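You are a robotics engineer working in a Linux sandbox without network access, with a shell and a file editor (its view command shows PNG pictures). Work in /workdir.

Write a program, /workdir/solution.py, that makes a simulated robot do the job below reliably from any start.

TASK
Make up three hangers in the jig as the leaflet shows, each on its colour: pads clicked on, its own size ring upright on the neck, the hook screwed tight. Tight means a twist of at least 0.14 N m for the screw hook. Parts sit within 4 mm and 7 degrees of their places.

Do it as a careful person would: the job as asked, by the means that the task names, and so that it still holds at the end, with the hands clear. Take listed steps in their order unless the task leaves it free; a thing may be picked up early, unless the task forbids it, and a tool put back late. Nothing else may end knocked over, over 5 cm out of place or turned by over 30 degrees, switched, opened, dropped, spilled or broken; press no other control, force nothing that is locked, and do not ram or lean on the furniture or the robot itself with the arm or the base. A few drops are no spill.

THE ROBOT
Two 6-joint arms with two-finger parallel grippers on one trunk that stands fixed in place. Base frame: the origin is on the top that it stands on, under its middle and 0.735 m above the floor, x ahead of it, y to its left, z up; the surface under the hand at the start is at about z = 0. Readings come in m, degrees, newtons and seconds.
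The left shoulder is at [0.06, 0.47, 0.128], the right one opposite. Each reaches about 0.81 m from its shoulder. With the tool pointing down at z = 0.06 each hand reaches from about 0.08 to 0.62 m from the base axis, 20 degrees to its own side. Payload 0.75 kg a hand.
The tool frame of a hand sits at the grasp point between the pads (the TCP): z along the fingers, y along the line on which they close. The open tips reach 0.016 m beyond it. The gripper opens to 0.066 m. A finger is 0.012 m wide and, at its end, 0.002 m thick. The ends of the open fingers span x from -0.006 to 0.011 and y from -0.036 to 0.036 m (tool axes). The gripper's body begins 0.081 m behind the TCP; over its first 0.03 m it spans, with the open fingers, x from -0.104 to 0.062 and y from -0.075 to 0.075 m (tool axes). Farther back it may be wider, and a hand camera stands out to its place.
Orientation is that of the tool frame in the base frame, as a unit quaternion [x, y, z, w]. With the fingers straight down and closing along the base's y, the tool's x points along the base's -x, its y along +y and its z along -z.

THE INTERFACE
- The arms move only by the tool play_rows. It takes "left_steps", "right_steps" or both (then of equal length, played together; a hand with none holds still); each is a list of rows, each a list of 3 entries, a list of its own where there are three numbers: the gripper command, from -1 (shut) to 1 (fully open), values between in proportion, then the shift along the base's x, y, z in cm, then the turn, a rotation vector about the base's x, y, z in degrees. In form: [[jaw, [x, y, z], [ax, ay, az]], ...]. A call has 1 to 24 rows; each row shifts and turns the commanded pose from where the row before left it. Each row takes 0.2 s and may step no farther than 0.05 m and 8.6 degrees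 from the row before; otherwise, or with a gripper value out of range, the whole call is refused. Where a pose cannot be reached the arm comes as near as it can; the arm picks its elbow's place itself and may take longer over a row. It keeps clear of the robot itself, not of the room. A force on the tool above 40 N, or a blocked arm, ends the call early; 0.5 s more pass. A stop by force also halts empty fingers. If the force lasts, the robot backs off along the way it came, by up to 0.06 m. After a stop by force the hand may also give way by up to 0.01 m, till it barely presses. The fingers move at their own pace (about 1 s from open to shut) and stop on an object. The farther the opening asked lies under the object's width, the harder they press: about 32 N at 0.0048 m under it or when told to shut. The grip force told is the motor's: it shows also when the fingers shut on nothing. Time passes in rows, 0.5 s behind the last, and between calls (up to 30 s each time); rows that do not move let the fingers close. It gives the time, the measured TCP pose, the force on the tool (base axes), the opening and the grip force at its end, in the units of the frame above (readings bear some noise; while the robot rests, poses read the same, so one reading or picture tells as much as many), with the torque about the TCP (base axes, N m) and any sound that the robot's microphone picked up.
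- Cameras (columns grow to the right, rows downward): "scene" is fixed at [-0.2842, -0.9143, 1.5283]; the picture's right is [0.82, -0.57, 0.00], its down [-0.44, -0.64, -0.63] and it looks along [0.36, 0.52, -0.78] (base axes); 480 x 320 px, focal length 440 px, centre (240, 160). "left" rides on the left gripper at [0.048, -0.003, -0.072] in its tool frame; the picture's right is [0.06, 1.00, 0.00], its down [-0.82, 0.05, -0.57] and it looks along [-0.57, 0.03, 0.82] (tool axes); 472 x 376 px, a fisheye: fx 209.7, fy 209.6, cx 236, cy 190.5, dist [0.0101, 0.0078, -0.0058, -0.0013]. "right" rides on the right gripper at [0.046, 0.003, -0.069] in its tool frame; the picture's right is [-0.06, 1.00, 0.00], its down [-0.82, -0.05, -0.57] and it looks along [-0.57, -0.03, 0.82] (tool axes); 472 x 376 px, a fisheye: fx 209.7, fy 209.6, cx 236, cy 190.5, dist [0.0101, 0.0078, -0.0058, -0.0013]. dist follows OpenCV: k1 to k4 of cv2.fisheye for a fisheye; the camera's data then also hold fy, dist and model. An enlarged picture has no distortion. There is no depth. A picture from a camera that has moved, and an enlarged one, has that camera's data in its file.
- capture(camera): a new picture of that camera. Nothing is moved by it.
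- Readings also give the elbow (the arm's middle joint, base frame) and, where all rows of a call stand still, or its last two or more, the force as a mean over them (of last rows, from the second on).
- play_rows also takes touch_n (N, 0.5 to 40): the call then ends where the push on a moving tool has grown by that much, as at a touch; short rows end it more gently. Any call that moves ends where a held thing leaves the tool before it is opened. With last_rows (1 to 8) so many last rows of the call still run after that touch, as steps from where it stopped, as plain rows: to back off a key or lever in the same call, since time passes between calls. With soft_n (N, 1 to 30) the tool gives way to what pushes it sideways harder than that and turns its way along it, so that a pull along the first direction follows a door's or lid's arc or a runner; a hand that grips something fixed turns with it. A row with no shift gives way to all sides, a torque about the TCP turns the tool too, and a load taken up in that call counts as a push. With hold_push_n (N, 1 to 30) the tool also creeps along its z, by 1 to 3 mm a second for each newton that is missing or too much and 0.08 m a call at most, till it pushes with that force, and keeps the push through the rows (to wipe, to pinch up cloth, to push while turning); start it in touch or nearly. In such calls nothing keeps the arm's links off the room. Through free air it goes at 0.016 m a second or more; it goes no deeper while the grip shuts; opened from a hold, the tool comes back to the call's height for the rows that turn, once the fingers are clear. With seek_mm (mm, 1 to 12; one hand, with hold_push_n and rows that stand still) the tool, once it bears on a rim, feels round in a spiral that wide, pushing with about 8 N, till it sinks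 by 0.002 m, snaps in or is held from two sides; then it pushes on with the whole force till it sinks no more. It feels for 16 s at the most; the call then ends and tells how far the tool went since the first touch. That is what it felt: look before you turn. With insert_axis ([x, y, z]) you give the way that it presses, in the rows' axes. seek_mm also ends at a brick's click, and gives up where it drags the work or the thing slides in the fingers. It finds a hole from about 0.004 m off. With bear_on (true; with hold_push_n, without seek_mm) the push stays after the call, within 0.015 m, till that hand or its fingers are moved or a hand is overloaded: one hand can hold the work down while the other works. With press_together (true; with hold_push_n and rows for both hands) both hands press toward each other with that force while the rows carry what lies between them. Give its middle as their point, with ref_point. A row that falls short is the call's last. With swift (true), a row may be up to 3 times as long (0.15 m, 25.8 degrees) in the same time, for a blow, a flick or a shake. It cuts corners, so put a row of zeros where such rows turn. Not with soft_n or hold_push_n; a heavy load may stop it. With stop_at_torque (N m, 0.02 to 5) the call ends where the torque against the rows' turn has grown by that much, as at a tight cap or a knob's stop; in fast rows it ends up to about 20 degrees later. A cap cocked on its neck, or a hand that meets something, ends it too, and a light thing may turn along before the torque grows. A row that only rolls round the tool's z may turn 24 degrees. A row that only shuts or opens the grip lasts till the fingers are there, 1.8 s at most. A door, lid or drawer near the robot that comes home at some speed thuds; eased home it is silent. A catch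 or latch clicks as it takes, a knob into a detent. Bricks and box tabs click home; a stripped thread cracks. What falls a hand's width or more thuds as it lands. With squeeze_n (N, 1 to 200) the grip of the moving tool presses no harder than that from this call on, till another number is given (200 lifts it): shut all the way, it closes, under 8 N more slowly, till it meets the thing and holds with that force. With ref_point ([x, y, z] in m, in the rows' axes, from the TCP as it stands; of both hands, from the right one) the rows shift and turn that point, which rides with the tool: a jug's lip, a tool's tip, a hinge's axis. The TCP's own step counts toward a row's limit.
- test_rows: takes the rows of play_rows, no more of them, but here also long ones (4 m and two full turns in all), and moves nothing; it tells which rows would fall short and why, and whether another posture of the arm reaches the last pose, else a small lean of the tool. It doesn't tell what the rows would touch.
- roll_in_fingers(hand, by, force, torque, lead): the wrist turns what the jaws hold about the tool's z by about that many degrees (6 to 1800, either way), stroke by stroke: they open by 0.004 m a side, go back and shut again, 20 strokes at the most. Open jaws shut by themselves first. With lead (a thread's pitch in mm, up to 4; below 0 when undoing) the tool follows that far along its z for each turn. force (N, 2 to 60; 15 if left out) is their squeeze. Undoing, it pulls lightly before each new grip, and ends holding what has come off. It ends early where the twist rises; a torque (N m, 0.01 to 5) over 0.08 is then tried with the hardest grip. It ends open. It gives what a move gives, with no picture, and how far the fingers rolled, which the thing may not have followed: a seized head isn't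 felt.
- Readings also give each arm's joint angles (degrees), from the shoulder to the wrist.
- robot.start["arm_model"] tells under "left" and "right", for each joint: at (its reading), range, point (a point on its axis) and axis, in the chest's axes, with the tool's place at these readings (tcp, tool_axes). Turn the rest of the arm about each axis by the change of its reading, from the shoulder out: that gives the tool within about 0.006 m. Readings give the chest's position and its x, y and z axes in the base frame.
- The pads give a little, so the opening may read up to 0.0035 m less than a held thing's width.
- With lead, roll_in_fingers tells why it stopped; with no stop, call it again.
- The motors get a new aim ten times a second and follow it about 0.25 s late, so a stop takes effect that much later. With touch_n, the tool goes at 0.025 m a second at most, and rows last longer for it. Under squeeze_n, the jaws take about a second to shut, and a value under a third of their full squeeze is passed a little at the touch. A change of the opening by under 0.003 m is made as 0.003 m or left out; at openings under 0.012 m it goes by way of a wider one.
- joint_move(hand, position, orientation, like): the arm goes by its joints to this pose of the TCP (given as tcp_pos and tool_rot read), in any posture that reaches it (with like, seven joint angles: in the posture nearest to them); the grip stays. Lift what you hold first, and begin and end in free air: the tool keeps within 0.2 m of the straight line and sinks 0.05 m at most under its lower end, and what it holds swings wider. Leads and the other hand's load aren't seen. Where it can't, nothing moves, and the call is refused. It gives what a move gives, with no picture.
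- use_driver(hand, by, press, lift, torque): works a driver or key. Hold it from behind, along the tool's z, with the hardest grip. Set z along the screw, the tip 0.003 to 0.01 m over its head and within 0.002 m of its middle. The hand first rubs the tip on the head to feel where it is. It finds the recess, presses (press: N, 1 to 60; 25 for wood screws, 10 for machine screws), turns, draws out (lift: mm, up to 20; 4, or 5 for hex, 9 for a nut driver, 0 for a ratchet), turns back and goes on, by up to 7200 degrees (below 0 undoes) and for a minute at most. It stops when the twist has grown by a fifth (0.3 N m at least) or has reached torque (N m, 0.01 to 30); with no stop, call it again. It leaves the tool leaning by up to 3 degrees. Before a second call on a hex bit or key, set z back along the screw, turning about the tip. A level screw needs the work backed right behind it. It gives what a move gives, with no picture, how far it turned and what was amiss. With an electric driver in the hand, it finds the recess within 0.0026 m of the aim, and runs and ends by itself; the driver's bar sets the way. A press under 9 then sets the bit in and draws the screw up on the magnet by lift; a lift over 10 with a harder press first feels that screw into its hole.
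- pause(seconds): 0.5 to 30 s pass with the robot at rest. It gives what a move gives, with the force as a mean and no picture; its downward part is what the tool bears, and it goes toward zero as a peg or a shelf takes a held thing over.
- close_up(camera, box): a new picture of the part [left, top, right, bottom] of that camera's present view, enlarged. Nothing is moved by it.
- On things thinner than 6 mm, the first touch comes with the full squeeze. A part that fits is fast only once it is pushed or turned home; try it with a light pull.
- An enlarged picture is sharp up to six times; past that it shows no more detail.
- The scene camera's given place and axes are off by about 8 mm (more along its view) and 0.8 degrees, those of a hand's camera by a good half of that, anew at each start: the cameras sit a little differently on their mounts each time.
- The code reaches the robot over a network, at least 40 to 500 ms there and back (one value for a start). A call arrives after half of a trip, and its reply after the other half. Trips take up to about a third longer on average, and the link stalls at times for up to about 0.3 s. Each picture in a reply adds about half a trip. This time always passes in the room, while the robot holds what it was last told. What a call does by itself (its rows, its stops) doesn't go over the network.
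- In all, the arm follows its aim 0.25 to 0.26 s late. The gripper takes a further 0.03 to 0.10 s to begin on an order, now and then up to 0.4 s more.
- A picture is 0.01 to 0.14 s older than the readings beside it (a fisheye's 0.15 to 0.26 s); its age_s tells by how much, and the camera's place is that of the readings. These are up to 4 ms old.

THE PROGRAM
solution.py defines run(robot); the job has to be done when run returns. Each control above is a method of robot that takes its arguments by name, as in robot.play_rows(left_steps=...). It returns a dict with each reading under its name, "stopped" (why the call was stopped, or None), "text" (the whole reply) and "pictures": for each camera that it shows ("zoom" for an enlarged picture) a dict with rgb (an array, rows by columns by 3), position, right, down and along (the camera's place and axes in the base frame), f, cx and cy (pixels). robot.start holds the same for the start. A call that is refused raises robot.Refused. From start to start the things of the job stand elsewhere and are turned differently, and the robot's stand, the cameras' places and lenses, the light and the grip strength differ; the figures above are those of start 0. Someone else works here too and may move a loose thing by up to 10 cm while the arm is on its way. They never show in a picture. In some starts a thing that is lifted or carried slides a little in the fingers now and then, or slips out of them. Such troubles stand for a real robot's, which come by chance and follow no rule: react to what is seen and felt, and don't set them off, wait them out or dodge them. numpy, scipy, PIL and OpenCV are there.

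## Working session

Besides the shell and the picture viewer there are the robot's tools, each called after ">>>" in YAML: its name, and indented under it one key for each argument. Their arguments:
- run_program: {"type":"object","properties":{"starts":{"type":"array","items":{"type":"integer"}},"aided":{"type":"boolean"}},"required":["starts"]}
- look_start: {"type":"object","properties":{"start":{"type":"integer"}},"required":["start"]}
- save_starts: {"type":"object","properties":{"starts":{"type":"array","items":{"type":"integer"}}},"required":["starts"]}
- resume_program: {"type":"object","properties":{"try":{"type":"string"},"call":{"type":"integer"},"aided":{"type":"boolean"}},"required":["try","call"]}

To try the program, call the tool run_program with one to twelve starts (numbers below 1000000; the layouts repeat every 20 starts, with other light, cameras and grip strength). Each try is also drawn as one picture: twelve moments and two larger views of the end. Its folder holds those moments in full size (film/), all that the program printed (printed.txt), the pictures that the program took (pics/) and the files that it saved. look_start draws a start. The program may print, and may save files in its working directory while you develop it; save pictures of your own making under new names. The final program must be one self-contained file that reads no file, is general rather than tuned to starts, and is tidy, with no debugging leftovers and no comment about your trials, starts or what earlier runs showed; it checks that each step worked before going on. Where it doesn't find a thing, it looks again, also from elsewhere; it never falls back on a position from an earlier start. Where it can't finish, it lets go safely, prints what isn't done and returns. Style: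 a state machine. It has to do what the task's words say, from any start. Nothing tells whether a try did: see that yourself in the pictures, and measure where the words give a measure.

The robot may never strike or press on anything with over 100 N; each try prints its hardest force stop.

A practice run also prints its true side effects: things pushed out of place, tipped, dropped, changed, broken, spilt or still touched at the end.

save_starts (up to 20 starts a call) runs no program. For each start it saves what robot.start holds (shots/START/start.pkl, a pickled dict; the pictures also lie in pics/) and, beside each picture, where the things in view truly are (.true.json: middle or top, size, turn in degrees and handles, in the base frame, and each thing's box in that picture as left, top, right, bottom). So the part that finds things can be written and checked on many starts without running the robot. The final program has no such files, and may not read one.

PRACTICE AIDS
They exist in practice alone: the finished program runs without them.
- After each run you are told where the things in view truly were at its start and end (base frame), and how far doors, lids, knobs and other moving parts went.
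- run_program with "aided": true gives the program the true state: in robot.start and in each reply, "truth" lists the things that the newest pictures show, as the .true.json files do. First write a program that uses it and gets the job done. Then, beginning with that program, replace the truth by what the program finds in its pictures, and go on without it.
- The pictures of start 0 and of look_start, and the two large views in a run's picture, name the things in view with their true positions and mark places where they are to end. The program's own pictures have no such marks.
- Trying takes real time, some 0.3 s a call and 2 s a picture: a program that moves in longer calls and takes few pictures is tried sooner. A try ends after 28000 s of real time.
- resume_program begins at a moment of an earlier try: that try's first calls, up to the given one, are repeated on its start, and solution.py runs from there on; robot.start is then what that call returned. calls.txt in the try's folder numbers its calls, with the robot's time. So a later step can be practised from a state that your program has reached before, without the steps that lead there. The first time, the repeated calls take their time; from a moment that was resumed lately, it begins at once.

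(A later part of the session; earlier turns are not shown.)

```bash
cd /workdir; cat src/f_arm.py src/g_setup.py
```

```text
from e_kinematics import *  # DEV


# ---------------------------------------------------------------------------------------------
# One arm: moving, gripping and looking
# ---------------------------------------------------------------------------------------------

WIDE = 0.066
JOINT = np.eye(6)


def sag(joints):
    """By how many degrees the joints would hang under their aims if they had no friction."""
    return np.array([0, 2.35 * norm(links(joints)[1][:2]), 0.45, 0, 0.1, 0])


def stiction(joints):
    """How many degrees an aim has to lead before its joint follows."""
    return np.array([0.08, 1.65 * norm(links(joints)[1][:2]), 0.42, 0.12, 0.25, 0.18])


class Trouble(Exception):
    """A step did not go as planned."""


class Link:
    """Passes calls on to the robot, and keeps its newest readings and what it has heard."""

    def __init__(self, robot):
        self.robot = robot
        self.readings = robot.start
        self.sounds = []

    def call(self, control, **arguments):
        try:
            reply = getattr(self.robot, control)(**arguments)
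        except self.robot.Refused as refusal:
            raise Trouble(f"{control} was refused: {refusal}") from None
        if "time" in reply:
            self.readings = reply
            self.sounds += [line for line in reply["text"].splitlines() if line.startswith("heard")]
        return reply

    def heard(self, sound):
        return any(sound in line for line in self.sounds)


class Arm:
    def __init__(self, link, side):
        self.link, self.side = link, side
        self.signs = np.array([-1, 1, 1, -1, 1, -1]) if side == "left" else np.ones(6)
        self.kinematics = Kinematics(pose(SHOULDERS[side]))
        self.lens = View(link.readings["pictures"][side])
        self.mount = inv(self.read_pose()) @ self.lens.frame
        self.aim = self.neutral
        self.aim_known = False
        self.opening = WIDE
        self.view = None

    def reading(self, name):
        return self.link.readings[f"{self.side}_{name}"]

    def read_pose(self):
        return pose(self.reading("tcp_pos"), Rotation.from_quat(self.reading("tool_rot")).as_matrix())

    @property
    def joints(self):
        """The joint readings, made finer by the reading of the tool's pose."""
        joints = np.delete(self.reading("joint angles"), 2) * self.signs
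        tool = links(joints)[2]
        weights = np.array([1e4] * 3 + [1e3] * 3)
        slopes = 100 * differences(tool, links(joints + np.eye(6) / 100)[2]) * weights
        miss = differences(tool, pose(-SHOULDERS[self.side]) @ self.read_pose()) * weights
        return joints + np.linalg.solve(slopes @ slopes.T + np.eye(6) * 1100, slopes @ miss)

    @property
    def neutral(self):
        """The aim under which no joint tends to move."""
        joints = self.joints
        return joints - sag(joints)

    @property
    def tool(self):
        return self.kinematics.tool(self.joints)

    @property
    def width(self):
        return self.reading("grip_width")

    # Moving

    def anchor(self):
        """In free air, gives the robot its aim outright, since stops and pushes shift the aim."""
        if not self.aim_known:
            self.aim = self.neutral
            told = links(self.aim)[2]
            self.link.call("joint_move", hand=self.side, position=(told[:3, 3] + SHOULDERS[self.side]).tolist(),
                           orientation=Rotation.from_matrix(told[:3, :3]).as_quat().tolist(),
                           like=np.insert(self.aim * self.signs, 2, 0).tolist())
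            self.aim_known = True

    def play(self, aims, **options):
        """Plays one row for each aim. Tells whether they all ran."""
        jaw = float(np.clip(2 * self.opening / WIDE - 1, -1, 1))
        for first in range(0, len(aims), 24):
            batch = np.array([self.aim, *aims[first:first + 24]])
            told = links(batch)[2]
            rows = [[jaw, (100 * (b - a)[:3, 3]).tolist(), turn_of(b[:3, :3] @ a[:3, :3].T).tolist()]
                    for a, b in zip(told, told[1:])]
            reply = self.link.call("play_rows", **{f"{self.side}_steps": rows}, **options)
            self.aim = batch[-1]
            cut_short = bool(reply["stopped"]) or "out of reach" in reply["text"]
            if cut_short:
                self.aim = self.neutral
            if cut_short or "hold_push_n" in options or "soft_n" in options:
                self.aim_known = False
            if cut_short:
                return False
        return True

    def aims_along(self, path, stride):
        """Aims that draw the joints along a path in spite of their sag and friction."""
        aims, before = [], self.joints
        pull = (self.aim - self.neutral) / stiction(before)
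        for joints in path:
            change = joints - before
            pull = pull + (np.sign(change) - pull) * np.clip((np.abs(change) - 0.02) / 0.08, 0, 1)
            last, before = (aims or [self.aim])[-1], joints
            for count in itertools.count(1):
                steps = np.linspace(last, joints - sag(joints) + pull * stiction(joints), count + 1)
                told = links(steps)[2]
                moves = differences(told[:-1], told[1:])
                if (np.linalg.norm(moves[:, :3], axis=1).max() < stride
                        and np.linalg.norm(moves[:, 3:], axis=1).max() < math.radians(8.3)):
                    break
            aims += list(steps[1:])
        return aims

    def follow(self, path, stride=0.04, rest=1, **options):
        """Moves through joint angles. Tells whether it ran to the end."""
        aims = self.aims_along(path, stride)
        return self.play(aims + aims[-1:] * rest, **options)

    def line(self, start, goal, step=0.012):
        distance, degrees = gap(start, goal)
        count = max(1, math.ceil(distance / step), math.ceil(degrees / 6))
        return self.kinematics.joints(np.array([blend(start, goal, k / count) for k in range(1, count + 1)]))

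    def slide(self, goal, step=0.012, **options):
        """Moves the tool along a straight line. Tells whether it ran to the end."""
        path = self.line(self.tool, goal, step)
        if leeway(path).min() < min(-4, leeway(self.joints) - 1):
            raise Trouble("the way is out of reach")
        return self.follow(path, **options)

    def shift(self, way, **options):
        """Moves the aim by a vector of the world, leaving the joints to trail as they do."""
        told = links(self.aim)[2]
        way = self.kinematics.shoulder[:3, :3].T @ way
        count = math.ceil(norm(way) / (4 * MM))
        return self.play([solve(pose(way * k / count) @ told) for k in range(1, count + 1)], **options)

    def clear(self, room, joints, opening, margin, under=None, load=None):
        """Which postures are in range and keep the arm, the hand and its load off things."""
        elbow, wrist, _ = links(joints + np.degrees(self.kinematics.values[6:12]))
        tools = self.kinematics.tool(joints)
        crook = hinge(2, joints[..., 0]) @ hinge(1, joints[..., 1]) @ (UPPER_ARM * Z)
        limb = np.stack([crook] + [elbow + share * (wrist - elbow) for share in (0, 0.4, 0.6, 0.8, 1)], -2)
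        limb = np.concatenate([put(self.kinematics.shoulder, limb),
                               (tools[..., :3, 3] - 0.16 * tools[..., :3, 2])[..., None, :]], -2)
        clear = (limb[..., 2] - room.level(limb, 0.04)).min(-1) > 0.04
        clear &= room.admits(tools, opening, margin, under)
        return clear if load is None else clear & (room.headroom(tools, load, margin) > margin)

    def route(self, room, start, goal, load=None):
        """A clear path between two postures, by way of raised ones where need be."""
        opening = max(self.opening, self.width)
        for margin in (0.035, 0.02, 0.008, 0.003):
            for up, down in ((0, 0), (5, 5), (12, 0), (0, 12), (12, 12), (22, 10), (10, 22), (22, 22), (38, 38)):
                corners = [start, start - np.eye(6)[1] * up, goal - np.eye(6)[1] * down, goal]
                path = np.vstack([np.linspace(a, b, 2 + int(np.abs(b - a).max() / 1.5))
                                  for a, b in zip(corners, corners[1:])])
                spots = self.kinematics.tool(path)[:, :3, 3]
                way = np.minimum(np.linalg.norm(spots - spots[0], axis=1), np.linalg.norm(spots - spots[-1], axis=1))
                way += np.minimum(np.abs(path - start).max(1), np.abs(path - goal).max(1)) * MM
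                if (self.clear(room, path[way > 0.008], opening, 0.003, load=load).all()
                        and self.clear(room, path[way > 2.5 * margin], opening, margin, load=load).all()):
                    return [b for a, b in zip(corners, corners[1:]) if np.any(a != b)] or [goal]
        return None

    def travel(self, room, goal, load=None):
        self.anchor()
        path = self.route(room, self.joints, goal, load)
        if path is None:
            raise Trouble("there is no clear way")
        if not self.follow(path, rest=2):
            raise Trouble("the arm was stopped on its way")

    def grip(self, opening, **options):
        self.opening = opening
        self.play([self.aim] * 2, **options)
        return self.width

    def pinch(self):
        """Shuts the fingers on a thing, and keeps them centred at full squeeze."""
        self.grip(max(self.grip(0) - 5.2 * MM, 0))

    def twist(self, degrees, torque):
        """Rolls the tool clockwise by up to so many degrees. Tells whether it met that torque."""
        def bearing():
            return -np.dot(self.reading("wrist_torque"), self.read_pose()[:3, 2])

        end, slowly = self.joints[5] + degrees, False
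        for _ in range(40):
            left = (JOINT_HIGH[5] + 4 if slowly else end) - self.joints[5]
            if left < 4 or bearing() >= torque:
                break
            if slowly:
                self.play([self.aim + JOINT[5] * 4])
            else:
                rolls = np.linspace(0, left, math.ceil(left / 20) + 1)[1:, None]
                self.play(list(self.aim + JOINT[5] * rolls), stop_at_torque=0.15)
                slowly = "torque" in (self.link.readings["stopped"] or "")
        met = bearing() >= torque
        if slowly:
            self.play([self.aim - JOINT[5] * 6])
        return met

    def withdraw(self, room):
        """Draws the hand back and up, if it is among things."""
        if not self.clear(room, self.joints, max(self.opening, self.width), 0.02):
            self.follow(self.line(self.tool, pose(Z * 0.02) @ self.tool @ pose(-Z * 0.02)))
        self.aim_known = False

    # Looking

    def look(self, points=None, least=60):
        """A picture, enlarged round the points if there are any."""
        if points is None:
            picture = self.link.call("capture", camera=self.side)["pictures"][self.side]
        else:
            lens = self.lens
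            lens.frame = self.tool @ self.mount
            pixels = lens.pixels(points)
            half = min(max(np.ptp(pixels, axis=0).max() / 2 + 8, least / 2), 140)
            middle = np.clip((pixels.min(0) + pixels.max(0)) / 2, half, [lens.width - half, lens.height - half])
            box = [int(value) for value in (*(middle - half), *(middle + half))]
            picture = self.link.call("close_up", camera=self.side, box=box)["pictures"]["zoom"]
        view = View(picture)
        view.joints = self.joints
        view.fingers = fingers_at(self.width)
        self.pose_view(view)
        self.view = view if points is None else self.view
        return view

    def viewpoint(self, room, spot, distance, slant=0, side=None):
        """The cost and the posture of a clear view of a spot, at a slant from above and from that side."""
        ways = np.array([(tilt, yaw, roll) for tilt in range(max(slant - 24, 0), slant + 25, 12)
                         for yaw in range(0, 360, 30 if tilt else 360) for roll in range(0, 360, 20)])
        cameras = np.tile(pose(spot), (len(ways), 1, 1))
        cameras[:, :3, :3] = hinge(2, ways[:, 1]) @ hinge(1, ways[:, 0]) @ hinge(2, ways[:, 2]) @ DOWNWARD
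        joints = self.kinematics.joints(cameras @ pose(-Z * distance) @ spin(X * -22) @ inv(self.mount))
        costs = np.abs(ways[:, 0] - slant) / 10 + np.abs(joints - self.joints).max(1) / 150
        costs += 3 / (1 + leeway(joints).clip(0) / 2) + (0 if side is None else np.abs(wrap(ways[:, 1] - side)) / 30)
        costs[(leeway(joints) < 2) | ~self.clear(room, joints, WIDE, 0.02)] = np.inf
        return costs.min(), joints[np.argmin(costs)]

    def pose_view(self, view):
        """Sets a view where the newest knowledge of the arm has it."""
        view.tool = self.kinematics.tool(view.joints)
        view.frame = view.tool @ self.mount
        view.screens = [(shape, inv(self.mount) @ place, 1.5 * MM) for shape, place in view.fingers]

    def find_mount(self):
        """Fits the fingers in the hand's own pictures, which tells how the camera sits on the hand."""
        views = []
        for opening in (0.02, 0.043, WIDE):
            self.grip(opening)
            whole = self.link.call("capture", camera=self.side)["pictures"][self.side]
            middle = self.link.call("close_up", camera=self.side, box=[126, 100, 346, 320])["pictures"]["zoom"]
            for picture in (whole, middle):
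                views.append(View(picture))
                views[-1].frame, views[-1].fingers = self.mount, fingers_at(self.width)
        pivot = pose(self.mount[:3, 3])
        options = dict(parts=lambda view: [(shape, inv(pivot) @ place) for shape, place in view.fingers],
                       spread=np.array([0.004] * 3 + [0.4] * 3), only=lambda points: points[:, 2] > -0.0285, pitch=4)
        rough = Fit(views[::2], pivot=pivot, reaches=(28, 16, 8, 4), **options)
        fit = Fit(views, pivot=rough.pivot, reaches=(6, 4, 3), **options)
        if fit.share > 0.6:
            self.mount = pivot @ inv(fit.pivot) @ self.mount
        return fit.share > 0.6

    def take_bearings(self, view, others=(), guesses=(np.eye(4),)):
        """Fits the bench in a view, and learns from that where the tool is."""
        spread = np.minimum(self.kinematics.spread(view.joints), [0.008] * 3 + [3] * 3)
        blur = 3 * (spread[:3].max() / 0.25 + math.radians(spread[3:].max())) * view.focal[0]
        reaches = [reach for reach in (25, 12) if reach < 2 * blur] + [5, 3]
        best = None
        for guess in guesses:
            tool = view.tool @ guess
            view.frame = tool @ self.mount
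            fit = Fit([view], [(BENCH, inv(tool))], tool, 3 * spread, reaches, others)
            if best is None or fit.share > best[0].share:
                best = fit, tidy(inv(fit.motion) @ tool)
            if fit.share > 0.75:
                break
        fit, tool = best
        found = fit.share > 0.6 and fit.count > 60
        if found:
            self.kinematics.learn(view.joints, tool, fit.doubt)
        self.pose_view(view)
        return found
from f_arm import *  # DEV


# ---------------------------------------------------------------------------------------------
# Finding the jig, and calibrating an arm on it
# ---------------------------------------------------------------------------------------------

def painted(rgb, colour):
    """Where a picture shows the paint of the parts of that colour."""
    r, g, b = np.moveaxis(rgb, -1, 0)
    total = r + g + b + 30
    if colour == YELLOW:
        return (g - b > 0.235 * total) & (r - g < 0.22 * total)
    if colour == RED:
        return (r - g > 0.26 * total) & (g - b < 0.1 * total)
    return b - r > 0.11 * total


def blobs(mask, least):
    """The pixels (column, row) of each patch of a mask."""
    count, labels, stats, _ = cv2.connectedComponentsWithStats(mask.astype(np.uint8))
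    return [np.argwhere(labels == n)[:, ::-1] for n in range(1, count) if stats[n, cv2.CC_STAT_AREA] >= least]


def guess_jig(view):
    """Poses of the jig that go with the red and blue patches in a view, the likeliest first."""
    rgb = cv2.GaussianBlur(view.rgb.astype(np.float32), (0, 0), 1)
    patches = {}
    for colour in (RED, BLUE):
        boxes = [cv2.minAreaRect(view.on_level(blob, PLATE_TOP * MM)[:, :2].astype(np.float32) / MM)
                 for blob in blobs(painted(rgb, colour), 120)]
        patches[colour] = [box for box in boxes if 25 < min(box[1]) < 60 and 50 < max(box[1]) < 120]
    guesses = []
    for red, blue in itertools.product(patches[RED], patches[BLUE]):
        way = np.subtract(blue[0], red[0])
        if abs(norm(way) - PITCH) < 25:
            whole = max(red, blue, key=lambda box: max(box[1]))
            yaw = heading(way) + wrap(whole[2] - heading(way), 90)
            place = pose((*np.multiply(whole[0], MM), 0), turn(Z * yaw)) @ pose(-X * PITCH * MM * (whole is blue))
            guesses.append((abs(norm(way) - PITCH), place))
    return [place for _, place in sorted(guesses, key=lambda guess: guess[0])]


def posture(arm, place, yaw=0.0, lean=0.0):
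    """Joint angles for a pose in the robot's own frame; y and yaw count towards the arm's side."""
    side = np.sign(SHOULDERS[arm.side][1])
    return solve(pose(np.multiply(place, (1, side, 1)) - SHOULDERS[arm.side], pointing(side * yaw, lean)))


def park(arm):
    return posture(arm, (0.27, 0.5, 0.27), 0, 0)


def calibrate_camera(arm):
    for place, yaw, lean in (((0.38, 0.40, 0.31), 10, 45), ((0.30, 0.50, 0.30), 40, 40), ((0.33, 0.3, 0.3), 0, 0)):
        arm.anchor()
        arm.follow([posture(arm, place, yaw, lean)], rest=2)
        if arm.find_mount():
            return
    raise Trouble(f"the {arm.side} camera does not show its fingers")


def find_jig(arm):
    tilts = [spin(axis * 4 * way) for axis in (Z, X, Y) for way in (1, -1)]
    for place, yaw in (((0.29, 0.09, 0.25), -10), ((0.24, 0.03, 0.25), -30), ((0.33, 0.25, 0.27), -45),
                       ((0.2, 0.15, 0.3), 0)):
        arm.follow([posture(arm, place, yaw)], rest=2)
        arm.kinematics = Kinematics(pose(SHOULDERS[arm.side]))
        view = arm.look()
        for jig in guess_jig(view):
            arm.kinematics = Kinematics(inv(jig) @ pose(SHOULDERS[arm.side]))
            arm.pose_view(view)
            pivots = [inv(view.tool) @ tilt @ view.tool for tilt in tilts]
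            if arm.take_bearings(view, guesses=[np.eye(4), *pivots]):
                return [view]
    raise Trouble("the jig is not in sight")


def calibrate_joints(arm):
    """Looks at the jig from different postures. Returns the views."""
    views = find_jig(arm)
    nods = [spin(axis * 3 * way) for axis in (Z, X, Y) for way in (1, -1)]
    for place, yaw, lean in (((0.34, 0.10, 0.22), -60, 10), ((0.36, 0.20, 0.21), -90, 30), ((0.3, 0.02, 0.21), 45, -20),
                             ((0.24, 0.12, 0.21), 0, 25), ((0.37, 0.13, 0.21), -150, 5), ((0.38, 0.05, 0.23), -20, 15)):
        arm.follow([posture(arm, place, yaw, lean)], rest=2)
        view = arm.look()
        if arm.take_bearings(view, guesses=[np.eye(4), *nods]):
            views.append(view)
    if len(views) < 4:
        raise Trouble(f"the {arm.side} arm could not be calibrated")
    for view in views:
        arm.pose_view(view)
    return views
```

```bash
cd /workdir; cat src/i_find.py src/j_plan.py
```

```text
from h_kinds import *  # DEV


# ---------------------------------------------------------------------------------------------
# Hints of parts in a picture
# ---------------------------------------------------------------------------------------------

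CELL = 1.25 * MM
WHY = [[(6, 9), (7.6, 4.2), (9.3, 9)], [(7.6, 4.2), (7.6, 0.4)]]
LETTERING = {
    YELLOW: [[(0.9, 6.5), (0.9, 7.8), (2.4, 8.7), (4, 7.8), (4, 6), (1, 2.5), (0.9, 0.8), (4.3, 0.8)], *WHY],
    RED: [[(3.5, 0.4), (3.5, 9), (2.9, 9), (0.6, 2.5), (4.5, 2.5)], *WHY],
    BLUE: [[(4, 7.2), (4, 8), (2.5, 8.7), (0.9, 7.8), (0.9, 1.6), (2.5, 0.7), (4.1, 1.6), (4.1, 4.3), (2.8, 5),
            (0.9, 4.3)], *WHY]}


class Overhead:
    """What a view shows of the table round a spot, redrawn as seen from straight above."""

    SIZE = 360

    def __init__(self, view, spot):
        steps = (np.arange(self.SIZE) - self.SIZE / 2) * CELL
        self.points = np.stack(np.broadcast_arrays(spot[0] + steps, spot[1] + steps[:, None], 14 * MM), -1)
        pixels = view.pixels(self.points)
        self.rgb = view.colours(pixels)
        self.clear = view.shows(pixels) & (np.linalg.norm((self.points - spot)[..., :2], axis=-1) < 0.2)

    def leave_out(self, hidden):
        """Blanks what a test of points finds hidden."""
        coarse = self.points[1::3, 1::3]
        blank = hidden(coarse.reshape(-1, 3)).reshape(coarse.shape[:2])
        self.clear &= ~blank.repeat(3, 0).repeat(3, 1)

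    def matches(self, field, patterns, least, allowed=True):
        """Where a field of complex values agrees with one of the patterns: the spot and the pattern."""
        spectrum = np.fft.fft2((field * self.clear).astype(np.complex64))
        scores = []
        for points, values in patterns:
            kernel = np.zeros(field.shape, np.complex64)
            np.add.at(kernel, tuple(np.rint(points / CELL).astype(int).T[::-1]), values / len(values))
            scores.append(np.fft.ifft2(spectrum * np.fft.fft2(kernel).conj()).real)
        best = np.max(scores, 0)
        peaks = np.argwhere((best == cv2.dilate(best, np.ones((21, 21)))) & (best > least) & self.clear & allowed)
        peaks = sorted(map(tuple, peaks), key=lambda peak: -best[peak])[:8]
        return [(self.points[peak], int(np.argmax([score[peak] for score in scores]))) for peak in peaks]

    def pads(self):
        """Pale patches of a pad's outline: their spots, each with the ways the pad may be turned."""
        yaws = range(0, 180, 15)
        patterns = [trace(pad_plan()[[*range(40), 0]], spin(Z * yaw)) for yaw in yaws]
        slopes = gradient(tint(self.rgb, PALE))
        red, _, blue = np.moveaxis(cv2.blur(self.rgb, (13, 13)), -1, 0)
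        cream = (red > 0.95 * blue) & (red < 1.6 * blue) & (blue > 1.12 * np.median(blue[self.clear]))
        return [(spot, [turn(Z * yaws[n]) @ rest[:3, :3] for rest in PAD_KIND.rests])
                for spot, n in self.matches(blurred(-slopes / (np.abs(slopes) + 0.02), 1), patterns, 0.33, cream)]

    def hooks(self):
        """Thin lines of a hook's form: their spots, each with the way the hook is turned."""
        turns = [turn(Z * yaw) @ rest[:3, :3] for rest in HOOK_KIND.rests for yaw in range(0, 360, 8)]
        patterns = []
        for rotation in turns:
            place = pose(rotation=rotation) @ pose(-HOOK_KIND.middle)
            lines = trace(np.vstack([-Z * STUB, wire_path()]), place), trace([(-10, 0, 1.5), (10, 0, 1.5)], place)
            points, rights = map(np.concatenate, zip(*lines))
            patterns.append((points, rights ** 2))
        shade = (100 * np.log((self.rgb[..., 2] + 22) / 22)).astype(np.uint8)
        slopes = gradient((shade - cv2.medianBlur(shade, 11).astype(np.float32)) / 100) ** 2
        field = blurred(slopes, 1.2) / (blurred(np.abs(slopes), 1.2).real + 0.003)
        return [(spot, [turns[n]]) for spot, n in self.matches(field, patterns, 0.44)]


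def blurred(field, sigma):
    real, imaginary = (cv2.GaussianBlur(np.float32(part), (0, 0), sigma) for part in (field.real, field.imag))
    return real + 1j * imaginary


def gradient(image):
    image = cv2.GaussianBlur(image, (0, 0), 0.6)
    return (cv2.Sobel(image, cv2.CV_32F, 1, 0) + 1j * cv2.Sobel(image, cv2.CV_32F, 0, 1)) / 4


def trace(corners, place):
    """Points along a line on a shape as seen from above, and the direction to the right of each."""
    flat = put(place, np.asarray(corners) * MM)[:, :2]
    points, rights = [], []
    for a, b in zip(flat, flat[1:]):
        count = math.ceil(norm(b - a) / CELL)
        points += list(np.linspace(a, b, count, endpoint=False))
        rights += [-1j * complex(*unit(b - a))] * count
    return np.array(points), np.array(rights)


def hanger_places(view, blob, ground):
    """The poses of a hanger whose ends are those of a patch of its colour."""
    flat = view.on_level(blob, np.median(ground.level(view.on_level(blob, 0.04))) + 14 * MM)
    along = flat @ np.linalg.svd(flat - flat.mean(0), full_matrices=False)[2][0]
    if not 0.2 < np.ptp(along) < 0.33:
        return []
    first, last = flat[along < along.min() + 8 * MM].mean(0), flat[along > along.max() - 8 * MM].mean(0)
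    way = unit(last - first)
    middles = [(first + last) / 2] + [first + 0.136 * way, last - 0.136 * way] * int(np.ptp(along) < 0.265)
    upright, flat = (rest[:3, :3] for rest in HANGER_KIND.rests)
    return [pose(middle, turn(Z * heading(way)) @ rotation) @ pose(-Z * 14 * MM)
            for middle in middles for rotation in (upright, flat, turn(Z * 180) @ flat)]


def hook_score(fit, scale):
    """The share of a hook's outline that was found, in the loop or in the stem, whichever has less.

    The rim of polished wire mirrors what lies behind it, so that its edges are given some slack.
    """
    found = fit.misses < max(0.9 * MM * scale, 1.5)
    stem = fit.outlines[0].local[:, 2] < 32 * MM
    return min(found[chosen].mean() for chosen in (stem, ~stem) if chosen.sum() > 10)


def lettering_sense(view, ring):
    """1 where a view shows the ring's lettering upright, -1 where upside down, 0 where it cannot tell."""
    step = 0.25
    label = np.zeros((44, 48), np.float32)
    for stroke in LETTERING[ring.colour]:
        cv2.polylines(label, [np.int32((np.multiply(stroke, (1, -1)) + (0.9, 10.1)) / step)], False, 1, 6)
    label = cv2.GaussianBlur(label, (0, 0), 1.2)
    around = np.arange(0, 7.5, step / RING_RADIUS)
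    outward = np.column_stack([np.cos(around), np.sin(around), 0 * around])
    heights = np.arange(RING_TOP - 0.8, 0.7, -step)
    wall = put(ring.place, (outward * RING_RADIUS + heights[:, None, None] * Z) * MM)
    pixels = view.pixels(wall)
    seen = (unit(view.frame[:3, 3] - wall) * (outward @ ring.place[:3, :3].T)).sum(-1) > 0.2
    seen &= view.shows(pixels) & ~view.screened(wall.reshape(-1, 3)).reshape(seen.shape)
    whole = cv2.matchTemplate(np.float32(seen), np.ones_like(label), cv2.TM_CCORR) > 0.92 * label.size
    ink = np.float32(-tint(view.colours(pixels), ring.colour))
    up, down = ((cv2.matchTemplate(ink, np.ascontiguousarray(form), cv2.TM_CCOEFF_NORMED) * whole).max()
                for form in (label, label[::-1, ::-1]))
    return int(np.sign(up - down)) if max(up, down) > 0.6 and abs(up - down) > 0.12 else 0


# ---------------------------------------------------------------------------------------------
# What stands where
# ---------------------------------------------------------------------------------------------

class Scene:
    def __init__(self, arms):
        left, right = (arm.kinematics.shoulder[:3, 3] for arm in arms)
        base = pose((left + right) / 2 * (X + Y), turn(Z * (heading(left - right) - 90)))
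        self.ground = Room([(BENCH, np.eye(4)), (SURROUNDINGS, np.eye(4)),
                            (STAND, base @ pose(-X * SHOULDERS["left"]))])
        self.parts = []

    def items(self, *without):
        return [(part.shape, part.place) for part in self.parts if part not in without]

    def room(self, *without):
        return Room(self.items(*without), self.ground)

    def lacks(self, kind, colour):
        known = sum(part.kind is kind and part.colour == colour for part in self.parts)
        return known < kind.count / len(kind.shapes)

    def missing(self):
        return [(kind, colour) for kind in KINDS for colour in kind.shapes if self.lacks(kind, colour)]

    def hidden(self, view, points):
        """Which points lie behind or within things that are known."""
        hidden = view.screened(points)
        for shape, place in [(SURROUNDINGS, np.eye(4)), *self.items()]:
            back = inv(place)
            hidden |= shape.blocks(put(back, points), put(back, view.frame[:3, 3]), 2 * MM)
        return hidden

    def match(self, view, part, places, shift, tilt, reach, loose=False):
        """Fits a part from each of the poses, and moves it to the best fit if that is good.

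        shift (m) and tilt (degrees) are the doubt of the poses, reach (m) the width of the search.
        A loose part is expected to be at rest on what stands below, and in its commonest way.
        """
        kind = part.kind
        scale = view.focal[0] / norm(put(places[0], kind.middle) - view.frame[:3, 3])
        reaches = [max(reach * scale / 2 ** n, 3) for n in range(5) if n < 3 or reach * scale / 2 ** n > 2]
        spread = np.concatenate([np.broadcast_to(shift, 3), np.broadcast_to(tilt, 3)])
        near = [(other.shape, other.place) for other in self.parts
                if other is not part and norm(other.centre - places[0][:3, 3]) < 0.2]

        def fitted(place, reaches, pitch=5, spread=spread):
            pivot = pose(put(place, kind.middle))
            fit = Fit([view], [(part.shape, inv(pivot) @ place)], pivot, spread, reaches, near, pitch=pitch)
            fit.place = tidy(fit.motion @ place)
            fit.score = fit.share if fit.count < 25 or kind is not HOOK_KIND else hook_score(fit, scale)
            fit.rank = fit.score - 0.1 * (loose and kind is PAD_KIND and fit.place[2, 2] < 0.8)
            return fit

        if len(places) > 3:
            rough = sorted((fitted(place, reaches[:3], 12) for place in places), key=lambda fit: -fit.rank)
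            places, reaches = [fit.place for fit in rough[:3]], reaches[1:]
        fit = max((fitted(place, reaches) for place in places), key=lambda fit: fit.rank)
        if loose and kind is not HANGER_KIND:
            place = self.resting(view, kind, fit.place[:3, :3], put(fit.place, kind.middle), self.ground)
            rested = fitted(place, reaches[-3:], spread=np.array([2 * MM, 2 * MM, 0.15 * MM, 0.4, 0.4, 6]))
            fit = rested if rested.score > fit.score - 0.08 else fit
        fit.good = fit.score > kind.least_share and fit.count > 24
        if fit.good:
            part.place = fit.place
        return fit

    def resting(self, view, kind, rotation, spot, room):
        """The pose at rest of a part whose middle a view shows in line with a spot."""
        pixel = view.pixels(spot)
        place = kind.laid(rotation, spot * (X + Y) + Z * room.level(spot))
        for _ in range(2):
            centre = view.on_level(pixel, put(place, kind.middle)[2])
            place = kind.settled(pose(centre, rotation) @ pose(-kind.middle), room)
        return place

    def examine(self, arm, kind, colour, places, view=None):
        """Looks closely at what may be a part, and takes it in if it is one."""
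        part = Part(kind, colour, places[0])
        if not self.lacks(kind, colour) or self.hidden(view or arm.view, put(places[0], kind.points)).mean() > 0.35:
            return
        view = view or arm.look(np.vstack([put(place, kind.hull) for place in places]))
        if self.match(view, part, places, 5 * MM, 8, 14 * MM if kind is HANGER_KIND else 6 * MM, True).good:
            self.parts.append(part)
            self.read_top(view, part)

    def read_top(self, view, part):
        if not part.top_known:
            sense = lettering_sense(view, part)
            part.top_known = sense != 0
            if sense < 0:
                part.place = part.place @ about(part.kind.middle, turn(X * 180))

    def paint_of(self, view, colour, bridge):
        """The patches of a colour that nothing known accounts for, joined over gaps of so many pixels."""
        mask = painted(cv2.GaussianBlur(view.rgb.astype(np.float32), (0, 0), 0.8), colour)
        pixels = np.argwhere(mask)[:, ::-1]
        on_plate = np.abs(view.on_level(pixels, PLATE_TOP * MM) / MM - X * PATCHES[colour] * PITCH)
        known = self.hidden(view, view.on_level(pixels, 0)) | (on_plate[:, :2] < (23, 48)).all(1)
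        mask[tuple(pixels[known | ~view.shows(pixels)].T[::-1])] = False
        joined = blobs(cv2.dilate(np.uint8(mask), np.ones((bridge, bridge))), 1)
        patches = [blob[mask[blob[:, 1], blob[:, 0]]] for blob in joined]
        return sorted((patch for patch in patches if len(patch) > 40), key=len, reverse=True)

    def search(self, arm, spot):
        """Looks, from where the arm is, for the missing parts round a spot."""
        whole = arm.look()
        arm.take_bearings(whole, self.items())
        for colour in PATCHES:
            for bridge in (5, 31):
                for blob in self.paint_of(whole, colour, bridge)[:2] * self.lacks(HANGER_KIND, colour):
                    places = hanger_places(whole, blob, self.ground)
                    if places:
                        self.examine(arm, HANGER_KIND, colour, places, whole)
        room = self.room()
        turns = [np.eye(3)] + [turn(Z * yaw) @ turn(X * 90) for yaw in range(0, 180, 30)]
        for colour in PATCHES:
            for blob in self.paint_of(whole, colour, 3) * self.lacks(RING_KIND, colour):
                flat = whole.on_level(blob, 15 * MM)
                middle = (flat.min(0) + flat.max(0)) / 2
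                if 18 * MM < np.ptp(flat, axis=0).max() < 45 * MM and norm(middle - spot) < 0.24:
                    places = [self.resting(whole, RING_KIND, rotation, middle, room) for rotation in turns]
                    tilted = [about(put(places[0], RING_KIND.middle), turn(turn(Z * yaw) @ X * 33)) @ places[0]
                              for yaw in range(0, 360, 60)]
                    self.examine(arm, RING_KIND, colour, places + tilted)
        if self.lacks(PAD_KIND, ANY) or self.lacks(HOOK_KIND, ANY):
            for view in (arm.look(spot[None], 260), whole):
                overhead = Overhead(view, spot)
                for kind, hints in ((PAD_KIND, overhead.pads), (HOOK_KIND, overhead.hooks)):
                    if self.lacks(kind, ANY):
                        overhead.leave_out(lambda points: self.hidden(view, points))
                        for middle, turns in hints():
                            self.examine(arm, kind, ANY, [self.resting(view, kind, r, middle, room) for r in turns])
            self.search_sockets(arm, whole, spot)

    def search_sockets(self, arm, view, spot):
        """A hook that stands in a socket hides the socket's wooden top."""
        for x, y in SOCKETS:
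            top = np.array([x, y, SOCKET_TOP]) * MM
            rim = top + circle(6.5, 0, 12) * MM
            pixels = view.pixels(rim)
            if norm(top - spot) < 0.2 and view.shows(pixels).all() and not self.hidden(view, rim).any():
                red, _, blue = view.colours(pixels[None])[0].T
                if np.median(red / (blue + 1)) < 1.7:
                    self.examine(arm, HOOK_KIND, ANY, [pose(top, turn(Z * yaw)) for yaw in range(0, 360, 20)])
from i_find import *  # DEV


# ---------------------------------------------------------------------------------------------
# Choosing an arm and a grip, and a place to set a part down where one grip will not do
# ---------------------------------------------------------------------------------------------

APPROACH = 0.035
REGRIP = 4.0
REST_SPOTS = np.array([(-222, 0), (-222, -90), (-222, 90), (-60, -230), (40, -250), (-90, -330), (0, 240), (10, -350),
                       (-222, -200), (0, 330), (-225, 200), (-235, -300)]) * MM


def strain(arm, room, tools, width):
    """How ill each tool pose suits the arm for taking or leaving a thing that wide; inf where it cannot."""
    flat = tools.reshape(-1, 4, 4)
    costs = np.full(len(flat), np.inf)
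    chosen = np.flatnonzero(flat[:, 2, 2] < -0.1)
    ways = np.stack([flat[chosen], backed(flat[chosen], APPROACH), lifted(flat[chosen], APPROACH)])
    joints = arm.kinematics.joints(ways)
    slack = leeway(joints).min(0)
    for first in range(0, len(chosen), 2000):
        batch = first + np.flatnonzero(slack[first:first + 2000] > 1)
        for way, margin, under in ((0, 1 * MM, 0), (1, 3 * MM, 2 * MM), (2, 3 * MM, 2 * MM)):
            batch = batch[arm.clear(room, joints[way, batch], width + 7 * MM, margin, under)]
        roomy = arm.clear(room, joints[0, batch], width + 14 * MM, 4 * MM, 0)
        lean = np.degrees(np.arccos(-flat[chosen[batch], 2, 2].clip(-1, 1)))
        stretch = (62 - joints[:, batch, 2].min(0)).clip(0)
        costs[chosen[batch]] = (lean / 35) ** 2 + 2 * ~roomy + 4 / (1 + slack[batch] / 2) + (stretch / 8) ** 2
    return costs.reshape(tools.shape[:-2])


def grip_costs(arms, room, kind, places):
    """The strain for each place of a part, each arm and each grip."""
    costs = np.empty((len(places), len(arms), len(kind.grips)))
    for (n, arm), width in itertools.product(enumerate(arms), np.unique(kind.widths)):
        chosen = kind.widths == width
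        costs[:, n, chosen] = strain(arm, room, places[:, None] @ kind.grips[chosen], width)
    return costs


def rest_places(room, ground, kind, spots=5):
    """Poses in which a part can be left on free and level spots."""
    places = []
    for spot in REST_SPOTS:
        level = float(ground.level(spot))
        free = []
        for rest in kind.rests[:2]:
            span = 360 // len(kind.twins) if rest[2, 2] > 0.99 else 360
            for yaw in range(0, span, 30):
                place = kind.laid(turn(Z * yaw) @ rest[:3, :3], np.append(spot, level))
                points = put(place, kind.points)
                if room.level(points, 0.02).max() < level + MM and ground.level(points).min() > level - MM:
                    free.append(place)
        places += [free] * bool(free)
    return np.reshape(sum(places[:spots], []), (-1, 4, 4))


class Move:
    """One part taken with one grip, to be left at a goal: its seat if final, else a place to rest."""

    def __init__(self, cost, part, arm, grip, goal, final):
        self.cost, self.part, self.arm, self.goal, self.final = cost, part, arm, goal, final
        self.grip, self.width = part.kind.grips[grip], part.kind.widths[grip]
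        self.unloadings = 0


def plan_move(arms, scene, parts, goals, extras):
    """The best next move to bring one of the parts to one of the goals, each of which has an extra cost.

    Without goals, the part is only to be got out of the way. None if there is no move.
    """
    kind, room = parts[0].kind, scene.room(*parts)
    takes = np.array([grip_costs(arms, scene.room(part), kind, part.place[None])[0] for part in parts]) + kind.costs

    def with_twins(costs):
        return np.min([costs[..., alike] for alike in kind.alike], 0)

    def best(places, leaves, final):
        if not len(places):
            return Move(np.inf, parts[0], None, 0, None, final)
        totals = takes[:, None] + leaves
        part, place, arm, grip = np.unravel_index(np.argmin(totals), totals.shape)
        return Move(totals.min(), parts[part], arms[arm], grip, places[place], final)

    leaves = with_twins(grip_costs(arms, room, kind, goals)) + np.reshape(extras, (-1, 1, 1))
    move = best(goals, leaves, True)
    if move.cost > takes.min() + REGRIP + 2 + leaves.min(initial=np.inf) or not np.isfinite(move.cost):
        rests = rest_places(scene.room(), scene.ground, kind)
        retakes = grip_costs(arms, room, kind, rests)
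        stops = values = with_twins(retakes)
        onward = leaves.min(0, initial=np.inf)
        for _ in range(3 * bool(len(goals))):
            values = stops + (retakes + kind.costs + onward).min((1, 2), keepdims=True) + REGRIP
            onward = np.minimum(onward, values.min(0, initial=np.inf))
        move = min(move, best(rests, values, False), key=lambda option: option.cost)
    return move if np.isfinite(move.cost) else None


def crown(arm, room, hook):
    """The cost and the tool pose for turning a hook: the slot between the fingers over the top of its loop."""
    top = put(hook.place, Z * (LOOP_AT + LOOP_RADIUS) * MM)
    outward = unit((top - arm.kinematics.shoulder[:3, 3]) * (X + Y))
    for lean in range(0, 41, 2):
        along = turn(np.cross(outward, Z) * lean) @ -Z
        closing = unit(np.cross(along, hook.place[:3, 0]))
        tools = np.array([pose(top - along * 6 * MM, np.column_stack([np.cross(y, along), y, along]))
                          for y in (closing, -closing)])
        joints = arm.kinematics.joints(tools)
        first = np.argmin(np.where(joints[:, 5] < JOINT_LOW[5], np.inf, joints[:, 5]))
        stroke = np.linspace(joints[first], joints[first] * (1 - JOINT[5]) + JOINT[5] * JOINT_HIGH[5], 12)
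        raised = arm.kinematics.joints(lifted(tools[first], APPROACH))
        if joints[first, 2] > 62 and leeway(raised) > -1 and arm.clear(room, stroke, 0.025, 2 * MM).all():
            return lean, tools[first]
    return np.inf, None
```

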